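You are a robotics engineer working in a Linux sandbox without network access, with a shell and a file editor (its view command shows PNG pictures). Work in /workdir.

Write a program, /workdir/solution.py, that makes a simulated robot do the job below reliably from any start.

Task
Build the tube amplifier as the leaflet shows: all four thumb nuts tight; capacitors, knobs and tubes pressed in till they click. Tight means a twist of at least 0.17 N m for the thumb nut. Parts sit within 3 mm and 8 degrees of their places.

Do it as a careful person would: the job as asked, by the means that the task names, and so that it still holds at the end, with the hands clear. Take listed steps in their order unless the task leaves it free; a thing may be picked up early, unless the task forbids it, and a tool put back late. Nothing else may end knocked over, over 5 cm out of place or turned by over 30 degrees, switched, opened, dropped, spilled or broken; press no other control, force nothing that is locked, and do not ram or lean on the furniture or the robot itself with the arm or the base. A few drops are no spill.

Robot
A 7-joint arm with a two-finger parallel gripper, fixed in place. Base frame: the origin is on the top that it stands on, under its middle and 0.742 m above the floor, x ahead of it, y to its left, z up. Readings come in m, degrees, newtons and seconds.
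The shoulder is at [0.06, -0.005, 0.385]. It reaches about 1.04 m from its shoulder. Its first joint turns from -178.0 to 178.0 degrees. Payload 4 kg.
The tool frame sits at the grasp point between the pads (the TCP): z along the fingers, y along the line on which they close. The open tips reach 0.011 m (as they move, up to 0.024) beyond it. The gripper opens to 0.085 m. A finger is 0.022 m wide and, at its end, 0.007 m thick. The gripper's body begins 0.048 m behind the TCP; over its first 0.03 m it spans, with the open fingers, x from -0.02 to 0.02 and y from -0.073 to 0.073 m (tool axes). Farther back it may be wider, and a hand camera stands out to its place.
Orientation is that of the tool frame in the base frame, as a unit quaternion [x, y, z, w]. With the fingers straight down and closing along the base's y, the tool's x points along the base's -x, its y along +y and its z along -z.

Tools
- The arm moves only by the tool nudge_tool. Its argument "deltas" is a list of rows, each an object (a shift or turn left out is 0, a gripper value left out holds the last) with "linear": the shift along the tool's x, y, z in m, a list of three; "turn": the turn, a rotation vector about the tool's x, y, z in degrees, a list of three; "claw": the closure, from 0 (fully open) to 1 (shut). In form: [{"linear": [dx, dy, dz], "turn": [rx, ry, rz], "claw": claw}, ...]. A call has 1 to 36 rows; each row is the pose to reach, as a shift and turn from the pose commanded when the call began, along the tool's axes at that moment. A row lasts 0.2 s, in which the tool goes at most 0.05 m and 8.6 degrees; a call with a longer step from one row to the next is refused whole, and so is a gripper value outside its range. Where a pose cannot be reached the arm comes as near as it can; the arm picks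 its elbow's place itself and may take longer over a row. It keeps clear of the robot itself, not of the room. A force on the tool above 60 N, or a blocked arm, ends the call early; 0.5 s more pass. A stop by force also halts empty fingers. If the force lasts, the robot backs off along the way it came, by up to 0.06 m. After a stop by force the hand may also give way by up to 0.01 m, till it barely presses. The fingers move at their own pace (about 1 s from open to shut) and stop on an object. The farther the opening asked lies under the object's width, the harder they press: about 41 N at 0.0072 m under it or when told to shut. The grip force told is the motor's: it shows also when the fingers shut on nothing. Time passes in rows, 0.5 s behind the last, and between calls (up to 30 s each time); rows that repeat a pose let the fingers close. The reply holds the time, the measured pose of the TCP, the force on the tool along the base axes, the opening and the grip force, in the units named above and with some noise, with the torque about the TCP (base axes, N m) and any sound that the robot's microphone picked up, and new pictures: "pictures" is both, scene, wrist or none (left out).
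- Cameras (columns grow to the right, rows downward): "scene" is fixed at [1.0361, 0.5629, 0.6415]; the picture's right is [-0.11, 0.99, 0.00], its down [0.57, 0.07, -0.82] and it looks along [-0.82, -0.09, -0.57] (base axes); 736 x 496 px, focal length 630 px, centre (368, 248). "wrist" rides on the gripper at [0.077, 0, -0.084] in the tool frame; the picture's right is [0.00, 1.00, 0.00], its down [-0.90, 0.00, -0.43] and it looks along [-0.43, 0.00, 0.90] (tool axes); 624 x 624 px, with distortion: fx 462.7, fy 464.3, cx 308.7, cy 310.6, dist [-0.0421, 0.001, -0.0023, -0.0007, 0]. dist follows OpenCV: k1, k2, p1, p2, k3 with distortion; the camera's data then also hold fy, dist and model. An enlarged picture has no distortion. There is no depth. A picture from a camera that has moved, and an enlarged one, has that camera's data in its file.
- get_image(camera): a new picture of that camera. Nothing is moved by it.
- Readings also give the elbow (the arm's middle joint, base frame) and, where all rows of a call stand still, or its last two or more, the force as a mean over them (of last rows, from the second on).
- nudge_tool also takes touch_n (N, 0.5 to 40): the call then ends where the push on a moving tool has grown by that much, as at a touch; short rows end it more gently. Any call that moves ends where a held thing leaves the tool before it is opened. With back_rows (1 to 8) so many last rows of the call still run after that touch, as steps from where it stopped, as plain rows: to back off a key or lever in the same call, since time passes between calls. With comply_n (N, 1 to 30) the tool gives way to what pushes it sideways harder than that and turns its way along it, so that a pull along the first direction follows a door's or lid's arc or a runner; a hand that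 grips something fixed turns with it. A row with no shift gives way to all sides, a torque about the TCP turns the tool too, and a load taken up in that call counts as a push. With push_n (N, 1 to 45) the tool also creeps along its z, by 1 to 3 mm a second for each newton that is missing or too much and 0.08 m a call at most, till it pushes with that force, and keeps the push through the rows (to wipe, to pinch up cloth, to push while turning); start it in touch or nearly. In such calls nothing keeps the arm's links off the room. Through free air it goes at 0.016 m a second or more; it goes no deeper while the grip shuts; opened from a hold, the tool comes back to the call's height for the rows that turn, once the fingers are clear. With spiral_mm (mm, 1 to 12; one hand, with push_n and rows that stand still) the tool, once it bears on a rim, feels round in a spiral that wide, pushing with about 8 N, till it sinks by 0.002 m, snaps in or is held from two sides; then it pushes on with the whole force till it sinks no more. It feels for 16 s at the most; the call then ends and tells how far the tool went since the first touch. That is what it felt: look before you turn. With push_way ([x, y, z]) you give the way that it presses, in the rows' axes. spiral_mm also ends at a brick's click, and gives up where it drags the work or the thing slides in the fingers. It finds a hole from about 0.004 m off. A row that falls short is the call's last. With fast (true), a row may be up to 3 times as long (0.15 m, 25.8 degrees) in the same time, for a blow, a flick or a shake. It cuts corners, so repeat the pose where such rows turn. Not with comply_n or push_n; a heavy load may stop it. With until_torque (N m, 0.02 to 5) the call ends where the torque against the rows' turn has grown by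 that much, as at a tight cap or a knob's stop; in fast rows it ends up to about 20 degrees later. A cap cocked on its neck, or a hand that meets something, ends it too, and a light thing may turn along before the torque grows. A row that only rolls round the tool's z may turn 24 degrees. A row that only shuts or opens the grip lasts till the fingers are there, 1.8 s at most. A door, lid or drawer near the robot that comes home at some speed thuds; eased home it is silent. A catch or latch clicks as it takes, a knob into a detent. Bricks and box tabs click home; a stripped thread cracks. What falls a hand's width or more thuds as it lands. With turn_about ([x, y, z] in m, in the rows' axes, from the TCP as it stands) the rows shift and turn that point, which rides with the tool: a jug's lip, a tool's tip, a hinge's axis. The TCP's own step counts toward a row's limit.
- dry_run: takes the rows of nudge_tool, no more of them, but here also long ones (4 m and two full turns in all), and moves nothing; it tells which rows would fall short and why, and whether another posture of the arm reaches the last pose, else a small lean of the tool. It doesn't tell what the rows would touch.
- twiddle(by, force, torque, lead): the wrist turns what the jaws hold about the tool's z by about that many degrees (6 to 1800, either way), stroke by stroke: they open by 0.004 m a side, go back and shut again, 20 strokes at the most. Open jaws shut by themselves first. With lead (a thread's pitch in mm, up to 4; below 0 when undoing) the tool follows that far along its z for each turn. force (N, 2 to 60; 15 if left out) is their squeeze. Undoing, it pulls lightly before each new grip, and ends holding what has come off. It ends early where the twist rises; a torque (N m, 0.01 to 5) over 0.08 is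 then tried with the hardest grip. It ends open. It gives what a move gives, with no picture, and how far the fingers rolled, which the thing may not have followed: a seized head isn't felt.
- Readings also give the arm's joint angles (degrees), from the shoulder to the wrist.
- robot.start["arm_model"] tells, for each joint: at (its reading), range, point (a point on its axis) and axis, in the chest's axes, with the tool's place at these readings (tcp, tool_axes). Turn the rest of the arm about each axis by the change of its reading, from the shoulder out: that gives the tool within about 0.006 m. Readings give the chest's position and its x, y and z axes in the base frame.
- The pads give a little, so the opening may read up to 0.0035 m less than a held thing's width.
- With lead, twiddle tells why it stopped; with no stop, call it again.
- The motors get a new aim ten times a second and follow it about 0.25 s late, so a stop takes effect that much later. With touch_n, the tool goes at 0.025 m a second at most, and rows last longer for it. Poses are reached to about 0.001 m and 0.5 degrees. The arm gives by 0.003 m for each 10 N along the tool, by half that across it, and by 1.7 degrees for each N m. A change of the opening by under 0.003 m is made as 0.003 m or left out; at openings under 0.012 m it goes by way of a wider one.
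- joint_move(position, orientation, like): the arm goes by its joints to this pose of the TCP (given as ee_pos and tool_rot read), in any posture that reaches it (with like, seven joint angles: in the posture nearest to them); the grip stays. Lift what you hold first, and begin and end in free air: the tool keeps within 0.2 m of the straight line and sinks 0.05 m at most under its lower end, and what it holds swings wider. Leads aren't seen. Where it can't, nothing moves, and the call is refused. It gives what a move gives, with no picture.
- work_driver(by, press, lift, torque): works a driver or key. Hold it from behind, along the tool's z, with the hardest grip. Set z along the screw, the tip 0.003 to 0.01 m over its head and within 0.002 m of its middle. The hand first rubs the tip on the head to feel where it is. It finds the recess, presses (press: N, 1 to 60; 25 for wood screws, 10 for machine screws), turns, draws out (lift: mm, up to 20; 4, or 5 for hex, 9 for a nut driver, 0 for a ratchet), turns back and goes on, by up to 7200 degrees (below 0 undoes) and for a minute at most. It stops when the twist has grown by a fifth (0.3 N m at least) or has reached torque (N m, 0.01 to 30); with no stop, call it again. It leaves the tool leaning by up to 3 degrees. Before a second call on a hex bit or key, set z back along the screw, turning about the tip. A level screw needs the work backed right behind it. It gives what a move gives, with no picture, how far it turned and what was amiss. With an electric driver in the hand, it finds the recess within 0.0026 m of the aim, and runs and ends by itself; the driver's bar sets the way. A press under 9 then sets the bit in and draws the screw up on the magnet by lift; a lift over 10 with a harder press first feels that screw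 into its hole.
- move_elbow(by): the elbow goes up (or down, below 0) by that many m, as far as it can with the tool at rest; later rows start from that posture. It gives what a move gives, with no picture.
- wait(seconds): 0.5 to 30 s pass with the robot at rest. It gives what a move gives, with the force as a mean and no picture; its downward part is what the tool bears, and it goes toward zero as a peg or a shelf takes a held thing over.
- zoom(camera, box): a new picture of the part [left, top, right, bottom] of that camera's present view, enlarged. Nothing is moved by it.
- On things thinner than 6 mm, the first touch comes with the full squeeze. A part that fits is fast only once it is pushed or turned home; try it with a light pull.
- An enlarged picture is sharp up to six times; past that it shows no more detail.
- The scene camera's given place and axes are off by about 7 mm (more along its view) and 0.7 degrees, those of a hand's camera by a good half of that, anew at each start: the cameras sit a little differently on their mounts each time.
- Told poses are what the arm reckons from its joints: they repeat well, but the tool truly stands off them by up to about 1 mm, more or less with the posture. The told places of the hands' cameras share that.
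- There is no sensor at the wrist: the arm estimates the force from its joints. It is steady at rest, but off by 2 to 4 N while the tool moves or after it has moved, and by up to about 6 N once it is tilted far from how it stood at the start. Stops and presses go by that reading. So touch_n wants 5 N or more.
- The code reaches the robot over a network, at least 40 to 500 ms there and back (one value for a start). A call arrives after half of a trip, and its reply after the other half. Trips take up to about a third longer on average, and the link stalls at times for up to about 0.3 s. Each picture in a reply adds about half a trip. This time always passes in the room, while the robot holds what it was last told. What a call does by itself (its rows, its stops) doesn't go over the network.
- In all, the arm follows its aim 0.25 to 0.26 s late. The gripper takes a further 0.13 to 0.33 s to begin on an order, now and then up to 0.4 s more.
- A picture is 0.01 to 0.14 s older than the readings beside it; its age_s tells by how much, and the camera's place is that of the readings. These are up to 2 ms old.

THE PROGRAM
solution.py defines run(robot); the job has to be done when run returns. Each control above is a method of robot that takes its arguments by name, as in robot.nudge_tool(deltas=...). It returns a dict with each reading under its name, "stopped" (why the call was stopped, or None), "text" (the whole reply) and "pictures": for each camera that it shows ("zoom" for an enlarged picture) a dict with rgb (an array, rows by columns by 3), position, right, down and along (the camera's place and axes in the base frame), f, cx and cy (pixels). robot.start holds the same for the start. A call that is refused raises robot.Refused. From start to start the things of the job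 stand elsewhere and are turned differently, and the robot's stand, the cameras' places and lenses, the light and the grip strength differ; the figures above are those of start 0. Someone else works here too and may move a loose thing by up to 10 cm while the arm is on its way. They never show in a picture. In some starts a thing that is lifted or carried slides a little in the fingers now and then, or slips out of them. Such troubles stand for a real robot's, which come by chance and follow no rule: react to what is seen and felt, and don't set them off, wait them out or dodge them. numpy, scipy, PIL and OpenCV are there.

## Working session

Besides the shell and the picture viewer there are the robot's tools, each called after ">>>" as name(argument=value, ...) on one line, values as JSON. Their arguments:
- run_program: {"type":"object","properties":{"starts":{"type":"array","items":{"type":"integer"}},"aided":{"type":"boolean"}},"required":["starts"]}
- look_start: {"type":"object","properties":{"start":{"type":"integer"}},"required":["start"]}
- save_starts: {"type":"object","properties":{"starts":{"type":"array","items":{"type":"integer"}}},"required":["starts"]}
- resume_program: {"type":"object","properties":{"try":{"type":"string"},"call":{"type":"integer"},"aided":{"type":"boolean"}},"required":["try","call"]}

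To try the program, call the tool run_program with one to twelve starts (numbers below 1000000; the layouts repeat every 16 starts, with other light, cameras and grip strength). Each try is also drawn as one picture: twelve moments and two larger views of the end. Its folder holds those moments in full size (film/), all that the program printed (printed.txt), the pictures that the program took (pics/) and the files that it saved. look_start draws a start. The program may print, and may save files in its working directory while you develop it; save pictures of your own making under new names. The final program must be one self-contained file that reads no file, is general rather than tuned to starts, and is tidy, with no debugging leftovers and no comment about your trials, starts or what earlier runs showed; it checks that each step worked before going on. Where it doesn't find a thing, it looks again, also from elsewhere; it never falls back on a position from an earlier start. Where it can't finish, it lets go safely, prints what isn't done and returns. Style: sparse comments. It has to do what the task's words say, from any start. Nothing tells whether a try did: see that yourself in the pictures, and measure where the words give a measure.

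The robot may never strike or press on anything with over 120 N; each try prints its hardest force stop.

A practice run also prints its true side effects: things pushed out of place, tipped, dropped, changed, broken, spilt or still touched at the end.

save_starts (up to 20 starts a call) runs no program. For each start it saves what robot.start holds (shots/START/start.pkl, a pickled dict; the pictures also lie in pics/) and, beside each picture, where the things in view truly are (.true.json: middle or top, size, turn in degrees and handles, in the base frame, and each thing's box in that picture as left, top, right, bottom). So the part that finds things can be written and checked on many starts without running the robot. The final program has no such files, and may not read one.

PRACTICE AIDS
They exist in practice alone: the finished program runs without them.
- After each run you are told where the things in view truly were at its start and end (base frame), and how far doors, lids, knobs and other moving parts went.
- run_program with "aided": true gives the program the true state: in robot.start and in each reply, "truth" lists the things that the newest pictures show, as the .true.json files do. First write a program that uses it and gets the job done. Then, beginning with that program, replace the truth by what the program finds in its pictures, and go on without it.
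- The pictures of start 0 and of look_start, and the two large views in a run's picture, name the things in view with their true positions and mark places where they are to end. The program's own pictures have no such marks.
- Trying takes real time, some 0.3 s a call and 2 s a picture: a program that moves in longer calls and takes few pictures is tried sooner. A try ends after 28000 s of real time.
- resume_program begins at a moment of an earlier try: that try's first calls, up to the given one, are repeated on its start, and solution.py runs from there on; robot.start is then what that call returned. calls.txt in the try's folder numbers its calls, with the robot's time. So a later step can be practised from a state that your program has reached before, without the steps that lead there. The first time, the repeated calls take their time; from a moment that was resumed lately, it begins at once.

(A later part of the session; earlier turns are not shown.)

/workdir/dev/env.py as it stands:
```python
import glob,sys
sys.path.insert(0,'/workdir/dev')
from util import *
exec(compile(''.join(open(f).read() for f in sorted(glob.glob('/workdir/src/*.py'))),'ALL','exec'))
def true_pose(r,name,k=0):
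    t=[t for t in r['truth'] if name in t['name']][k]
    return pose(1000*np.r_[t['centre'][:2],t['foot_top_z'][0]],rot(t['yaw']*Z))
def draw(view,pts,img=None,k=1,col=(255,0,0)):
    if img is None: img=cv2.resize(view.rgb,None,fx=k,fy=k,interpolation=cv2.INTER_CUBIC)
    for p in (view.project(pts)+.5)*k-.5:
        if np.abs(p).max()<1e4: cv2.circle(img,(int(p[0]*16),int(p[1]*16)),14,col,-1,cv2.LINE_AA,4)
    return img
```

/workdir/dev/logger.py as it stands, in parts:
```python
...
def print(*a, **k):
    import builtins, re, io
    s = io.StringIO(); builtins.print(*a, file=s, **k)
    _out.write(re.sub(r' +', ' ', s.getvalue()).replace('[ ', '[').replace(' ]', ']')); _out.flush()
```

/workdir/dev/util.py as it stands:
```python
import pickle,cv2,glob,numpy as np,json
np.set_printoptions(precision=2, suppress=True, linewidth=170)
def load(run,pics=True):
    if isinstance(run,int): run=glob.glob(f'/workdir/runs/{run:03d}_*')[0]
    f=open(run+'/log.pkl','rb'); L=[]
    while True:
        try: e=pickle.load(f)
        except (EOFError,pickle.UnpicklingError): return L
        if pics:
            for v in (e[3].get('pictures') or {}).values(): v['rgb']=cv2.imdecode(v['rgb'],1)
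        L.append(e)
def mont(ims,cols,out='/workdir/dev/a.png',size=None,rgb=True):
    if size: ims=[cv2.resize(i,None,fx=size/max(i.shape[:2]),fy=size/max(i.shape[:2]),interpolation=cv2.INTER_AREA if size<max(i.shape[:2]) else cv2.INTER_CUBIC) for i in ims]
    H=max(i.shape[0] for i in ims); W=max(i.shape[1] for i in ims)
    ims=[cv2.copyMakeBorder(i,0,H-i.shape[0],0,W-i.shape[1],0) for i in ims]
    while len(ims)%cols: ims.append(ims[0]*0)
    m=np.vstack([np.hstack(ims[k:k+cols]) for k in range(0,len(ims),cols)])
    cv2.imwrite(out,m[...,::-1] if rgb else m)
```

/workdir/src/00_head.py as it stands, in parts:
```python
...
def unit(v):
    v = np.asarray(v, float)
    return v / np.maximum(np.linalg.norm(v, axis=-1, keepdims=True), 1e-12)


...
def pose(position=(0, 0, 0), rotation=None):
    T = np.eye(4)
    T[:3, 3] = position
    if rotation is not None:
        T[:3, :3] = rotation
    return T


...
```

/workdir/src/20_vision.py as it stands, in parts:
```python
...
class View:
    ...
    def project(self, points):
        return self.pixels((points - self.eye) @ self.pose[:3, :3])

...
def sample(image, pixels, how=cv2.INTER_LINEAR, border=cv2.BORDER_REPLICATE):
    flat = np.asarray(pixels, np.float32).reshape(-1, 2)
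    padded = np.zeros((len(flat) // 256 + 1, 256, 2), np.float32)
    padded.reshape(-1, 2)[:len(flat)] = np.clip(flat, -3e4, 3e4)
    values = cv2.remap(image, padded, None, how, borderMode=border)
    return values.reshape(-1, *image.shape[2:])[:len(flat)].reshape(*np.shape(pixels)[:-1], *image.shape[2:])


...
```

View /workdir/dev/a.png

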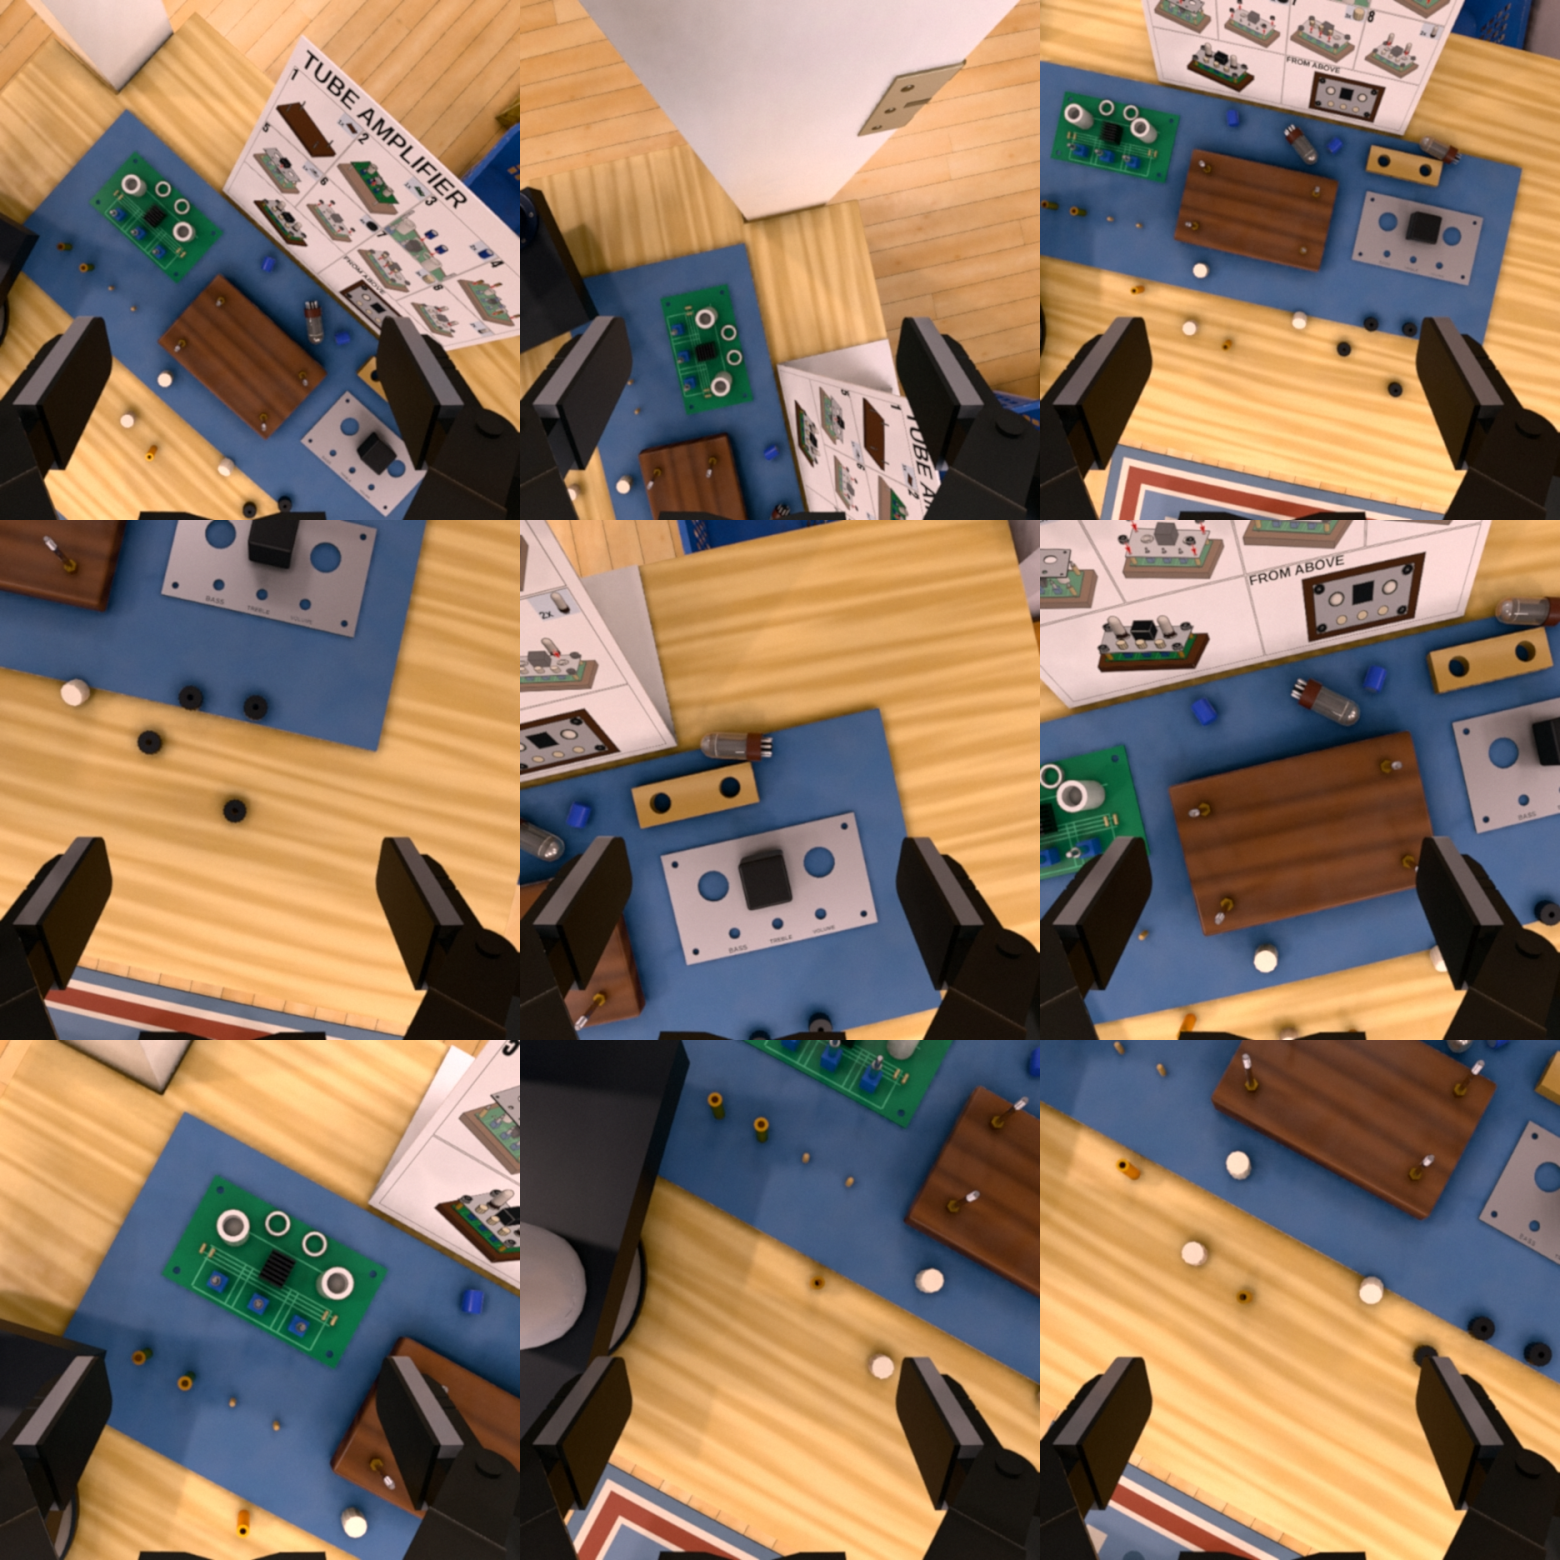

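View /workdir/dev/b.png

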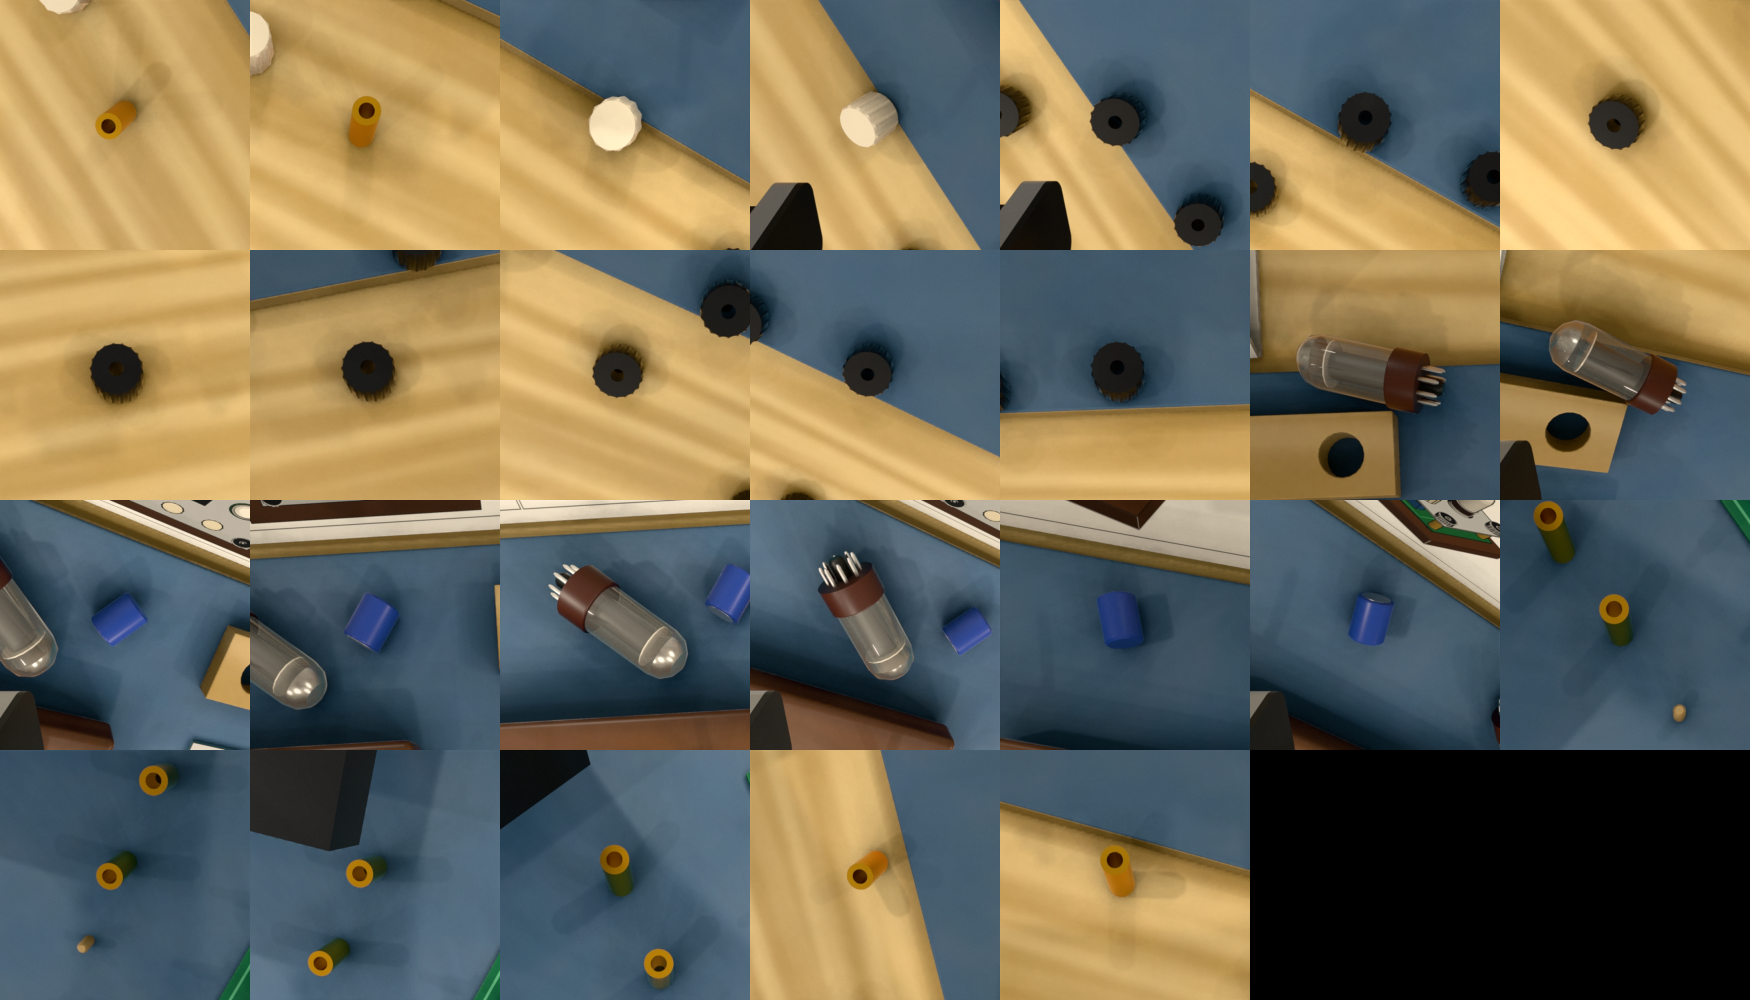

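```bash
cd /workdir; cat > dev/v1.py <<'E'
from util import *
import sys
ims=[]
for s in (0,11):
    L=load(f'runs/008_start{s}')
    ims+=[b[3]['pictures']['wrist']['rgb'] for a,b in zip(L,L[1:]) if a[1] in('note:survey',)][1:3]
    ims+=[b[3]['pictures']['zoom']['rgb'] for a,b in zip(L,L[1:]) if a[1] in('note:close',) and a[2]['t']['name'] in('amplifier tube','capacitor')]
mont(ims,5,size=330)
E
python3 dev/v1.py
```

```text
(no output)
```

View /workdir/dev/a.png

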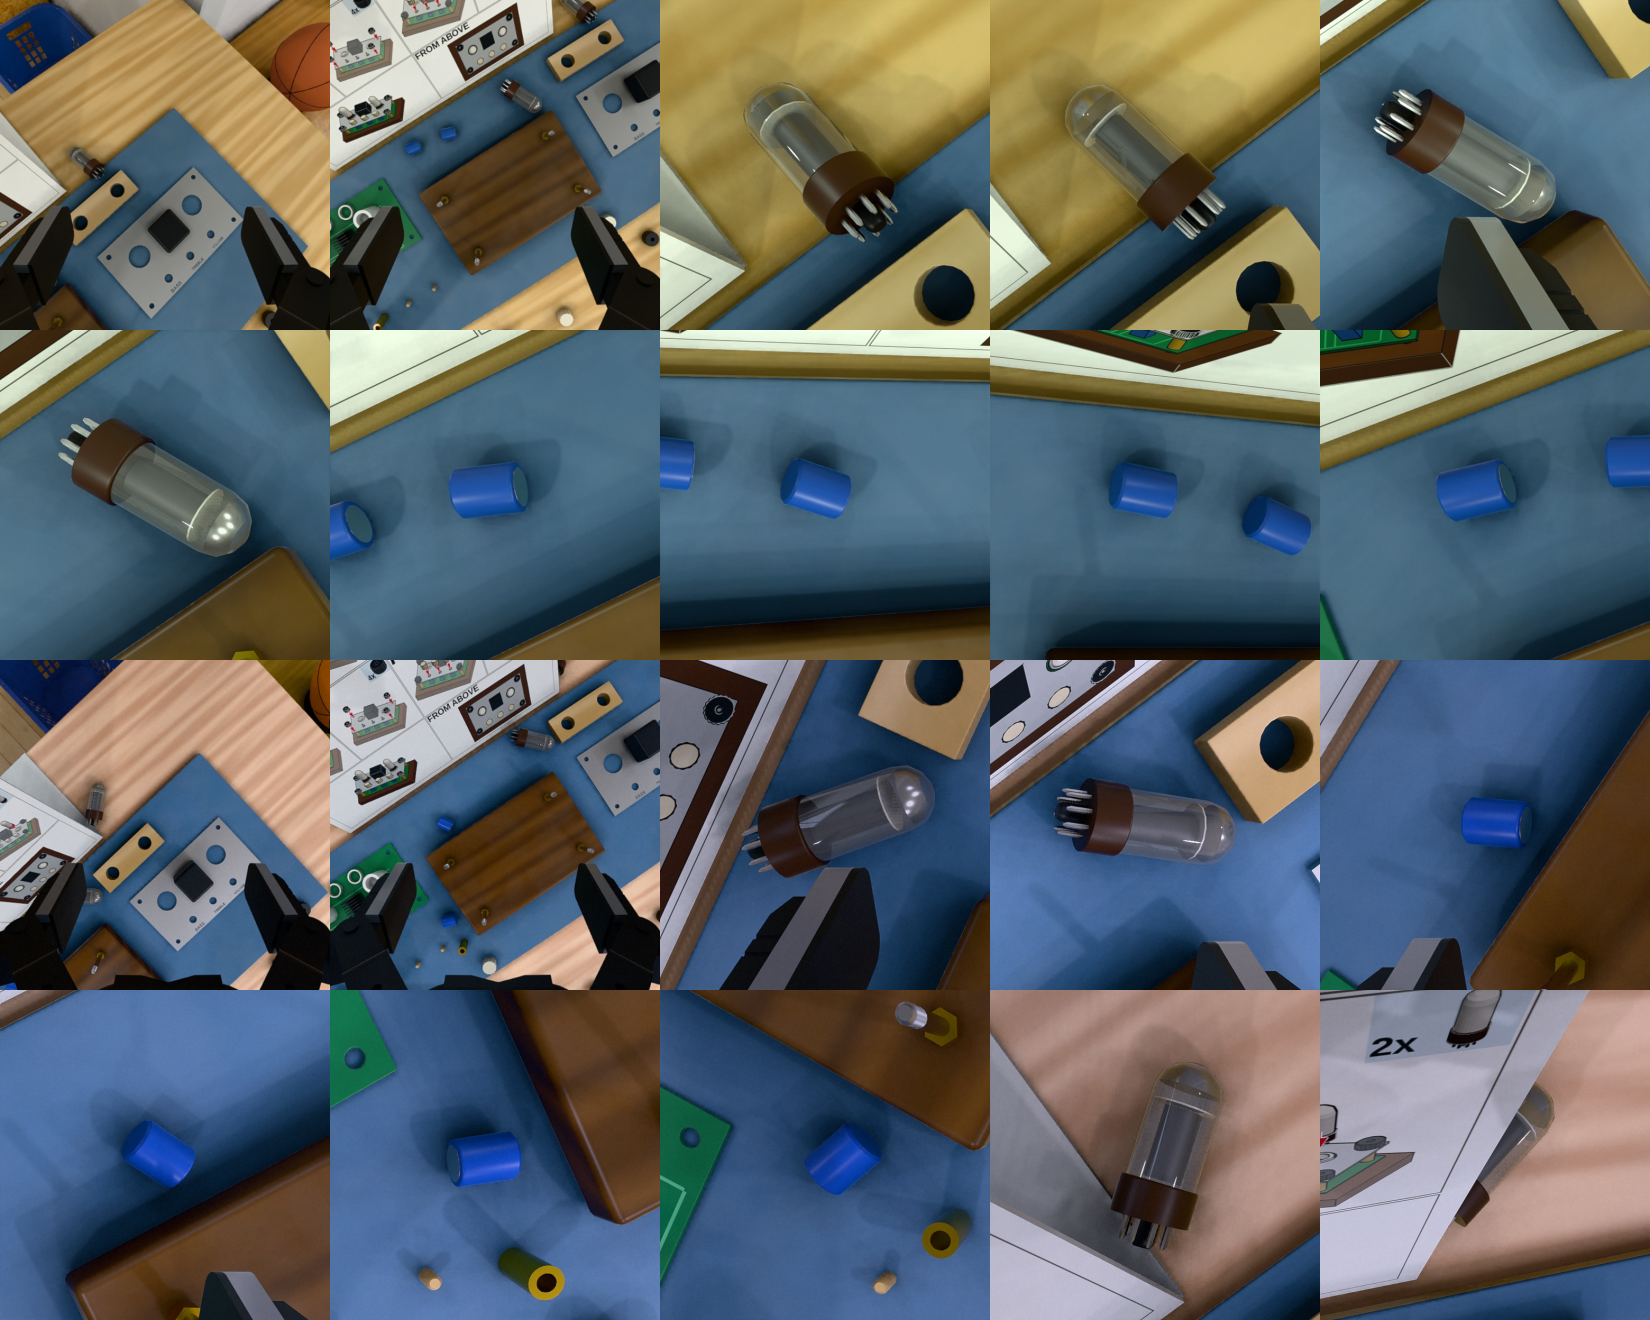

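```bash
cd /workdir; cat > dev/m1.py <<'E'
from env import *
# rectify part in the plane through its centre, facing the camera; grid in mm
ims=[]
def rect(v,c,half,px):
    d=unit(v.eye-c); x=unit(np.cross(v.pose[:3,1],-d)); y=np.cross(-d,x)
    g=np.arange(-half,half,px); A,B=np.meshgrid(g,g)
    return sample(v.rgb,v.project(c+A[...,None]*x+B[...,None]*y),cv2.INTER_CUBIC)
L=load('runs/004_start6')
for e in L:
    if e[1]=='zoom': ims.append(e[3]['pictures']['zoom']['rgb'])
print(len(ims))
mont(ims[:20],5,size=340)
E
python3 dev/m1.py
```

```text
Traceback (most recent call last):
  File "/workdir/dev/m1.py", line 8, in <module>
    L=load('runs/004_start6')
  File "/workdir/dev/util.py", line 10, in load
    for v in (e[3].get('pictures') or {}).values(): v['rgb']=cv2.imdecode(v['rgb'],1)
              ^^^^^^^^
AttributeError: 'tuple' object has no attribute 'get'
```

View /workdir/dev/a.png

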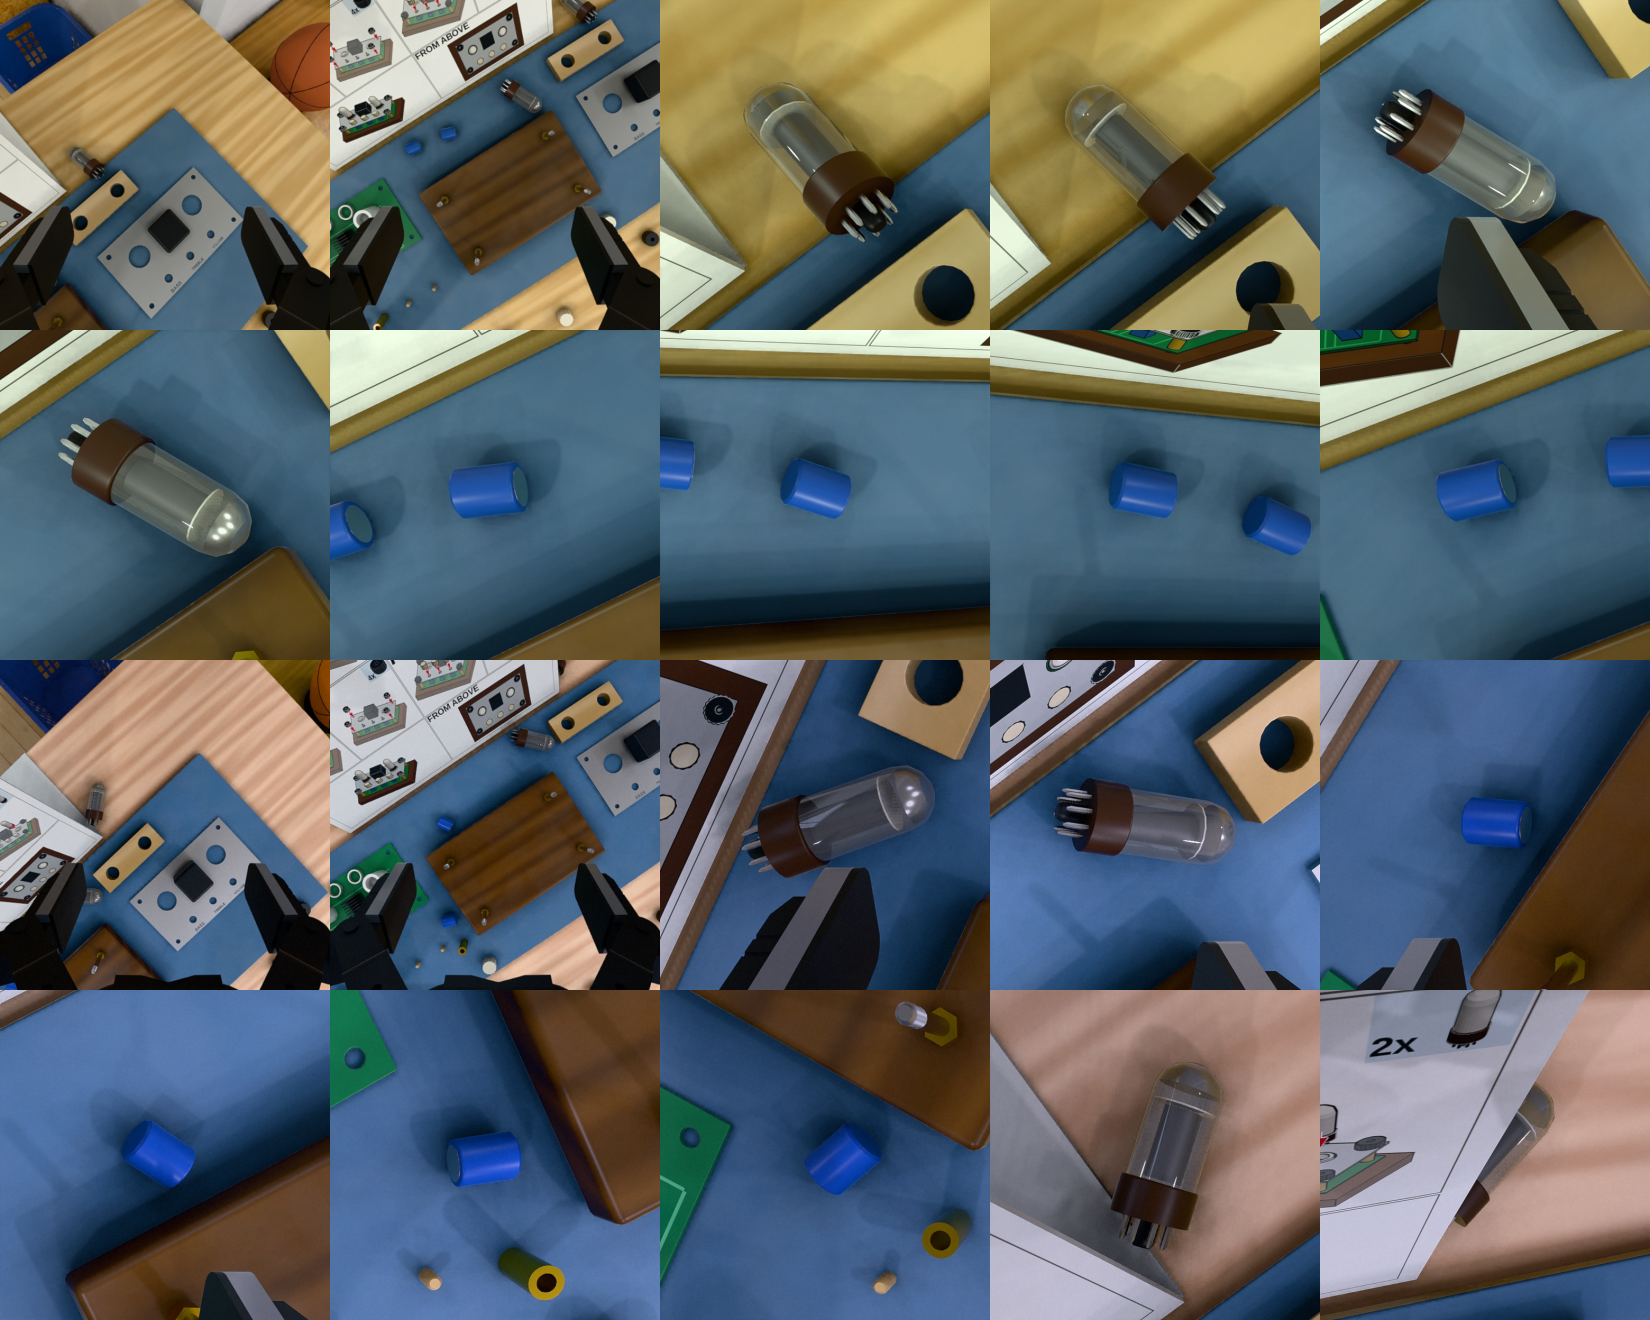

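```bash
cd /workdir; head -c 3800 runs/008_start0/out.txt; python3 -c "
import pickle
s=pickle.load(open('shots/0/start.pkl','rb')); print(s['arm_model'])"; cat dev/e6.py; cat runs/009_start6/out.txt | head -20
```

```text
go 9 None 264 [26. 24. -0. 58. -25. 99. 91.] [10. 27. -30. 57. -12. 96. 82.] 0.6 2.7
go 8 None 274 [61. 24. -0. 58. -25. 99. 91.] [41. 29. -40. 57. -6. 96. 78.] 1.1 5.9
go 14 None 268 [-4. 24. -0. 58. -25. 99. 91.] [9. 25. 25. 59. -36. 103. 98.] 0.8 4.3
go 14 None 187 [43. 54. -0. 48. -23. 65. 63.] [49. 54. 18. 48. -38. 68. 69.] 0.3 4.3
go 8 None 168 [69. 50. -0. 67. -20. 26. 37.] [78. 51. 19. 67. -46. 31. 53.] 0.6 3.1
go 7 None 170 [79. 27. 0. 101. -17. 30. 34.] [93. 27. 20. 102. -35. 34. 50.] 0.7 3.1
go 7 None 28 [88. 7. -12. 131. -24. 21. 45.] [84. 8. -15. 131. -23. 20. 44.] 0.7 4.4
go 7 None 45 [38. 10. 0. 127. -29. 55. 129.] [21. 11. -19. 127. -26. 53. 124.] 0.5 3.1
go 7 None 171 [40. 37. -0. 83. -25. 70. 118.] [31. 38. -16. 82. -16. 68. 110.] 1.2 3.9
go 5 None 47 [39. 56. 0. 70. -28. 61. 116.] [33. 58. -12. 70. -17. 59. 109.] 0.7 3.3
go 5 None 51 [66. 53. 0. 67. 0. 60. 103.] [64. 53. -3. 67. 3. 60. 101.] 1.6 3.3
go 3 None 63 [58. 57. -0. 59. 0. 63. 103.] [57. 57. -2. 59. 2. 64. 102.] 1.0 2.9
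go 5 None 35 [32. 60. 0. 63. -28. 63. 113.] [27. 61. -10. 63. -18. 61. 108.] 0.3 3.3
go 3 None 35 [29. 75. 0. 28. -25. 80. 101.] [28. 76. -8. 28. -17. 80. 99.] 0.7 2.3
go 4 None 42 [52. 66. 0. 39. -0. 75. 73.] [53. 66. 4. 39. -4. 75. 75.] 1.5 3.1
go 3 None 45 [57. 62. 0. 52. 1. 45. 73.] [58. 62. 5. 52. -5. 46. 76.] 1.6 2.1
go 5 None 35 [36. 67. -0. 48. -27. 56. 77.] [34. 67. -6. 48. -21. 55. 75.] 1.1 2.6
go 2 None 38 [38. 79. 0. 18. -23. 72. 67.] [38. 79. -4. 18. -19. 71. 67.] 0.5 2.9
go 5 None 41 [57. 74. 0. 25. 1. 61. 73.] [58. 73. 5. 26. -4. 61. 74.] 0.8 2.7
go 6 None 46 [69. 79. 0. 19. -12. 61. 30.] [69. 78. 2. 18. -14. 61. 30.] 1.0 3.1
go 4 None 30 [80. 69. 0. 38. -8. 49. 19.] [82. 69. 6. 38. -16. 49. 22.] 1.0 3.1
go 5 None 34 [88. 50. -0. 84. -10. 21. 18.] [90. 50. 2. 85. -16. 21. 22.] 0.7 2.6
go 5 None 52 [68. 52. -0. 81. -26. 28. 50.] [64. 52. -7. 81. -15. 26. 42.] 1.5 3.3
go 3 None 47 [74. 45. -0. 99. -42. 19. 69.] [66. 46. -14. 98. -14. 16. 45.] 0.9 2.9
go 4 None 46 [88. 44. -13. 96. 28. 23. 17.] [98. 44. 4. 96. -3. 21. 43.] 0.5 2.5
go 2 None 48 [88. 43. -20. 101. 43. 23. 2.] [103. 41. 3. 101. -2. 17. 42.] 0.7 2.0
go 4 None 46 [78. 43. 0. 104. -49. 17. 78.] [68. 44. -16. 104. -12. 12. 45.] 0.6 2.4
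go 8 None 50 [75. 23. 0. 135. 0. 22. 36.] [76. 23. 2. 135. -2. 21. 39.] 1.1 3.1
go 12 None 54 [58. 24. -0. 134. 0. 22. -37.] [78. 25. 26. 135. -26. 25. -8.] 0.6 4.0
go 4 None 52 [63. 24. 0. 135. 2. 36. -72.] [95. 28. 43. 136. -24. 40. -40.] 0.6 6.1
go 19 None 47 [72. 24. 0. 135. -2. 36. 72.] [38. 32. -45. 134. 29. 42. 36.] 0.3 8.5
go 6 None 46 [59. 37. -0. 120. -35. 41. 148.] [42. 40. -24. 119. -12. 35. 126.] 1.0 2.9
go 5 None 49 [88. 28. -24. 125. 22. 31. 79.] [89. 28. -23. 124. 22. 31. 79.] 1.0 3.4
go 2 None 17 [88. 28. -36. 129. 32. 32. 68.] [89. 29. -34. 128. 32. 32. 68.] 0.3 2.0
go 5 None 15 [66. 36. 0. 123. -35. 40. 151.] [32. 47. -48. 122. 19. 34. 97.] 0.6 6.2
{'at': [4.45, 30.0, -34.75, 84.48, 17.54, 70.99, 138.69], 'range': [[-175.0, 175.0], [-126.0, 126.0], [-175.0, 175.0], [2.0, 145.0], [-175.0, 175.0], [-117.0, 117.0], [-175.0, 175.0]], 'point': [[0.06, 0.0, -0.1283], [0.0604, -0.0054, 0.0], [0.1658, -0.0036, 0.1822], [0.2671, 0.0096, 0.3662], [0.4116, 0.1447, 0.3002], [0.4867, 0.211, 0.2657], [0.4865, 0.2111, 0.0982]], 'axis': [[0.0, 0.0, 1.0], [-0.0776, 0.997, 0.0], [-0.4985, -0.0388, -0.866], [-0.5559, 0.7809, 0.285], [-0.71, -0.6243, 0.3257], [-0.6603, 0.751, 0.0001], [0.0, -0.0001, 1.0]], 'slides': [False, False, False, False, False, False, False], 'tcp': [0.4865, 0.2111, -0.0438], 'tool_axes': [[-1.0, -0.0002, 0.0], [-0.0002, 1.0, 0.0001], [0.0, 0.0001, -1.0]]}
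def run(robot):
    robot=Logged(robot); a=Arm(robot)
    sv=View(robot.start['pictures']['scene'],np.eye(4))
    p=np.array([480,100,170.]); d=unit(sv.eye-p-[0,0,100])
    for k in (0,1):
        z=unit(-Z+d*d[2]); R=np.array([np.cross(d,z),d,z]).T
        if k: R=R@rot(90*Z)
        T=pose(p,R); print(a.posture(T)); a.by_joints(shifted(T,60*Z)); a.follow(a.line(a.aim,T),gap=(85,30)[k])
        c=apply(a.pose,[0,0,-80]); u=sv.project(c); r=sv.scale(c)*130
        robot.note('hand',T=a.pose,g=a.gap); robot.zoom(camera='scene',box=[float(max(0,x)) for x in (u[0]-1.5*r,u[1]-r,u[0]+1.5*r,u[1]+r)])
(array([30.55, 33.07, 0. , 127.97, 84.93, 24.38, -48.38]), np.float64(17.029714997568192))
(array([30.55, 33.07, 0. , 127.97, 84.93, 24.38, -138.38]), np.float64(17.029714997568192))
```

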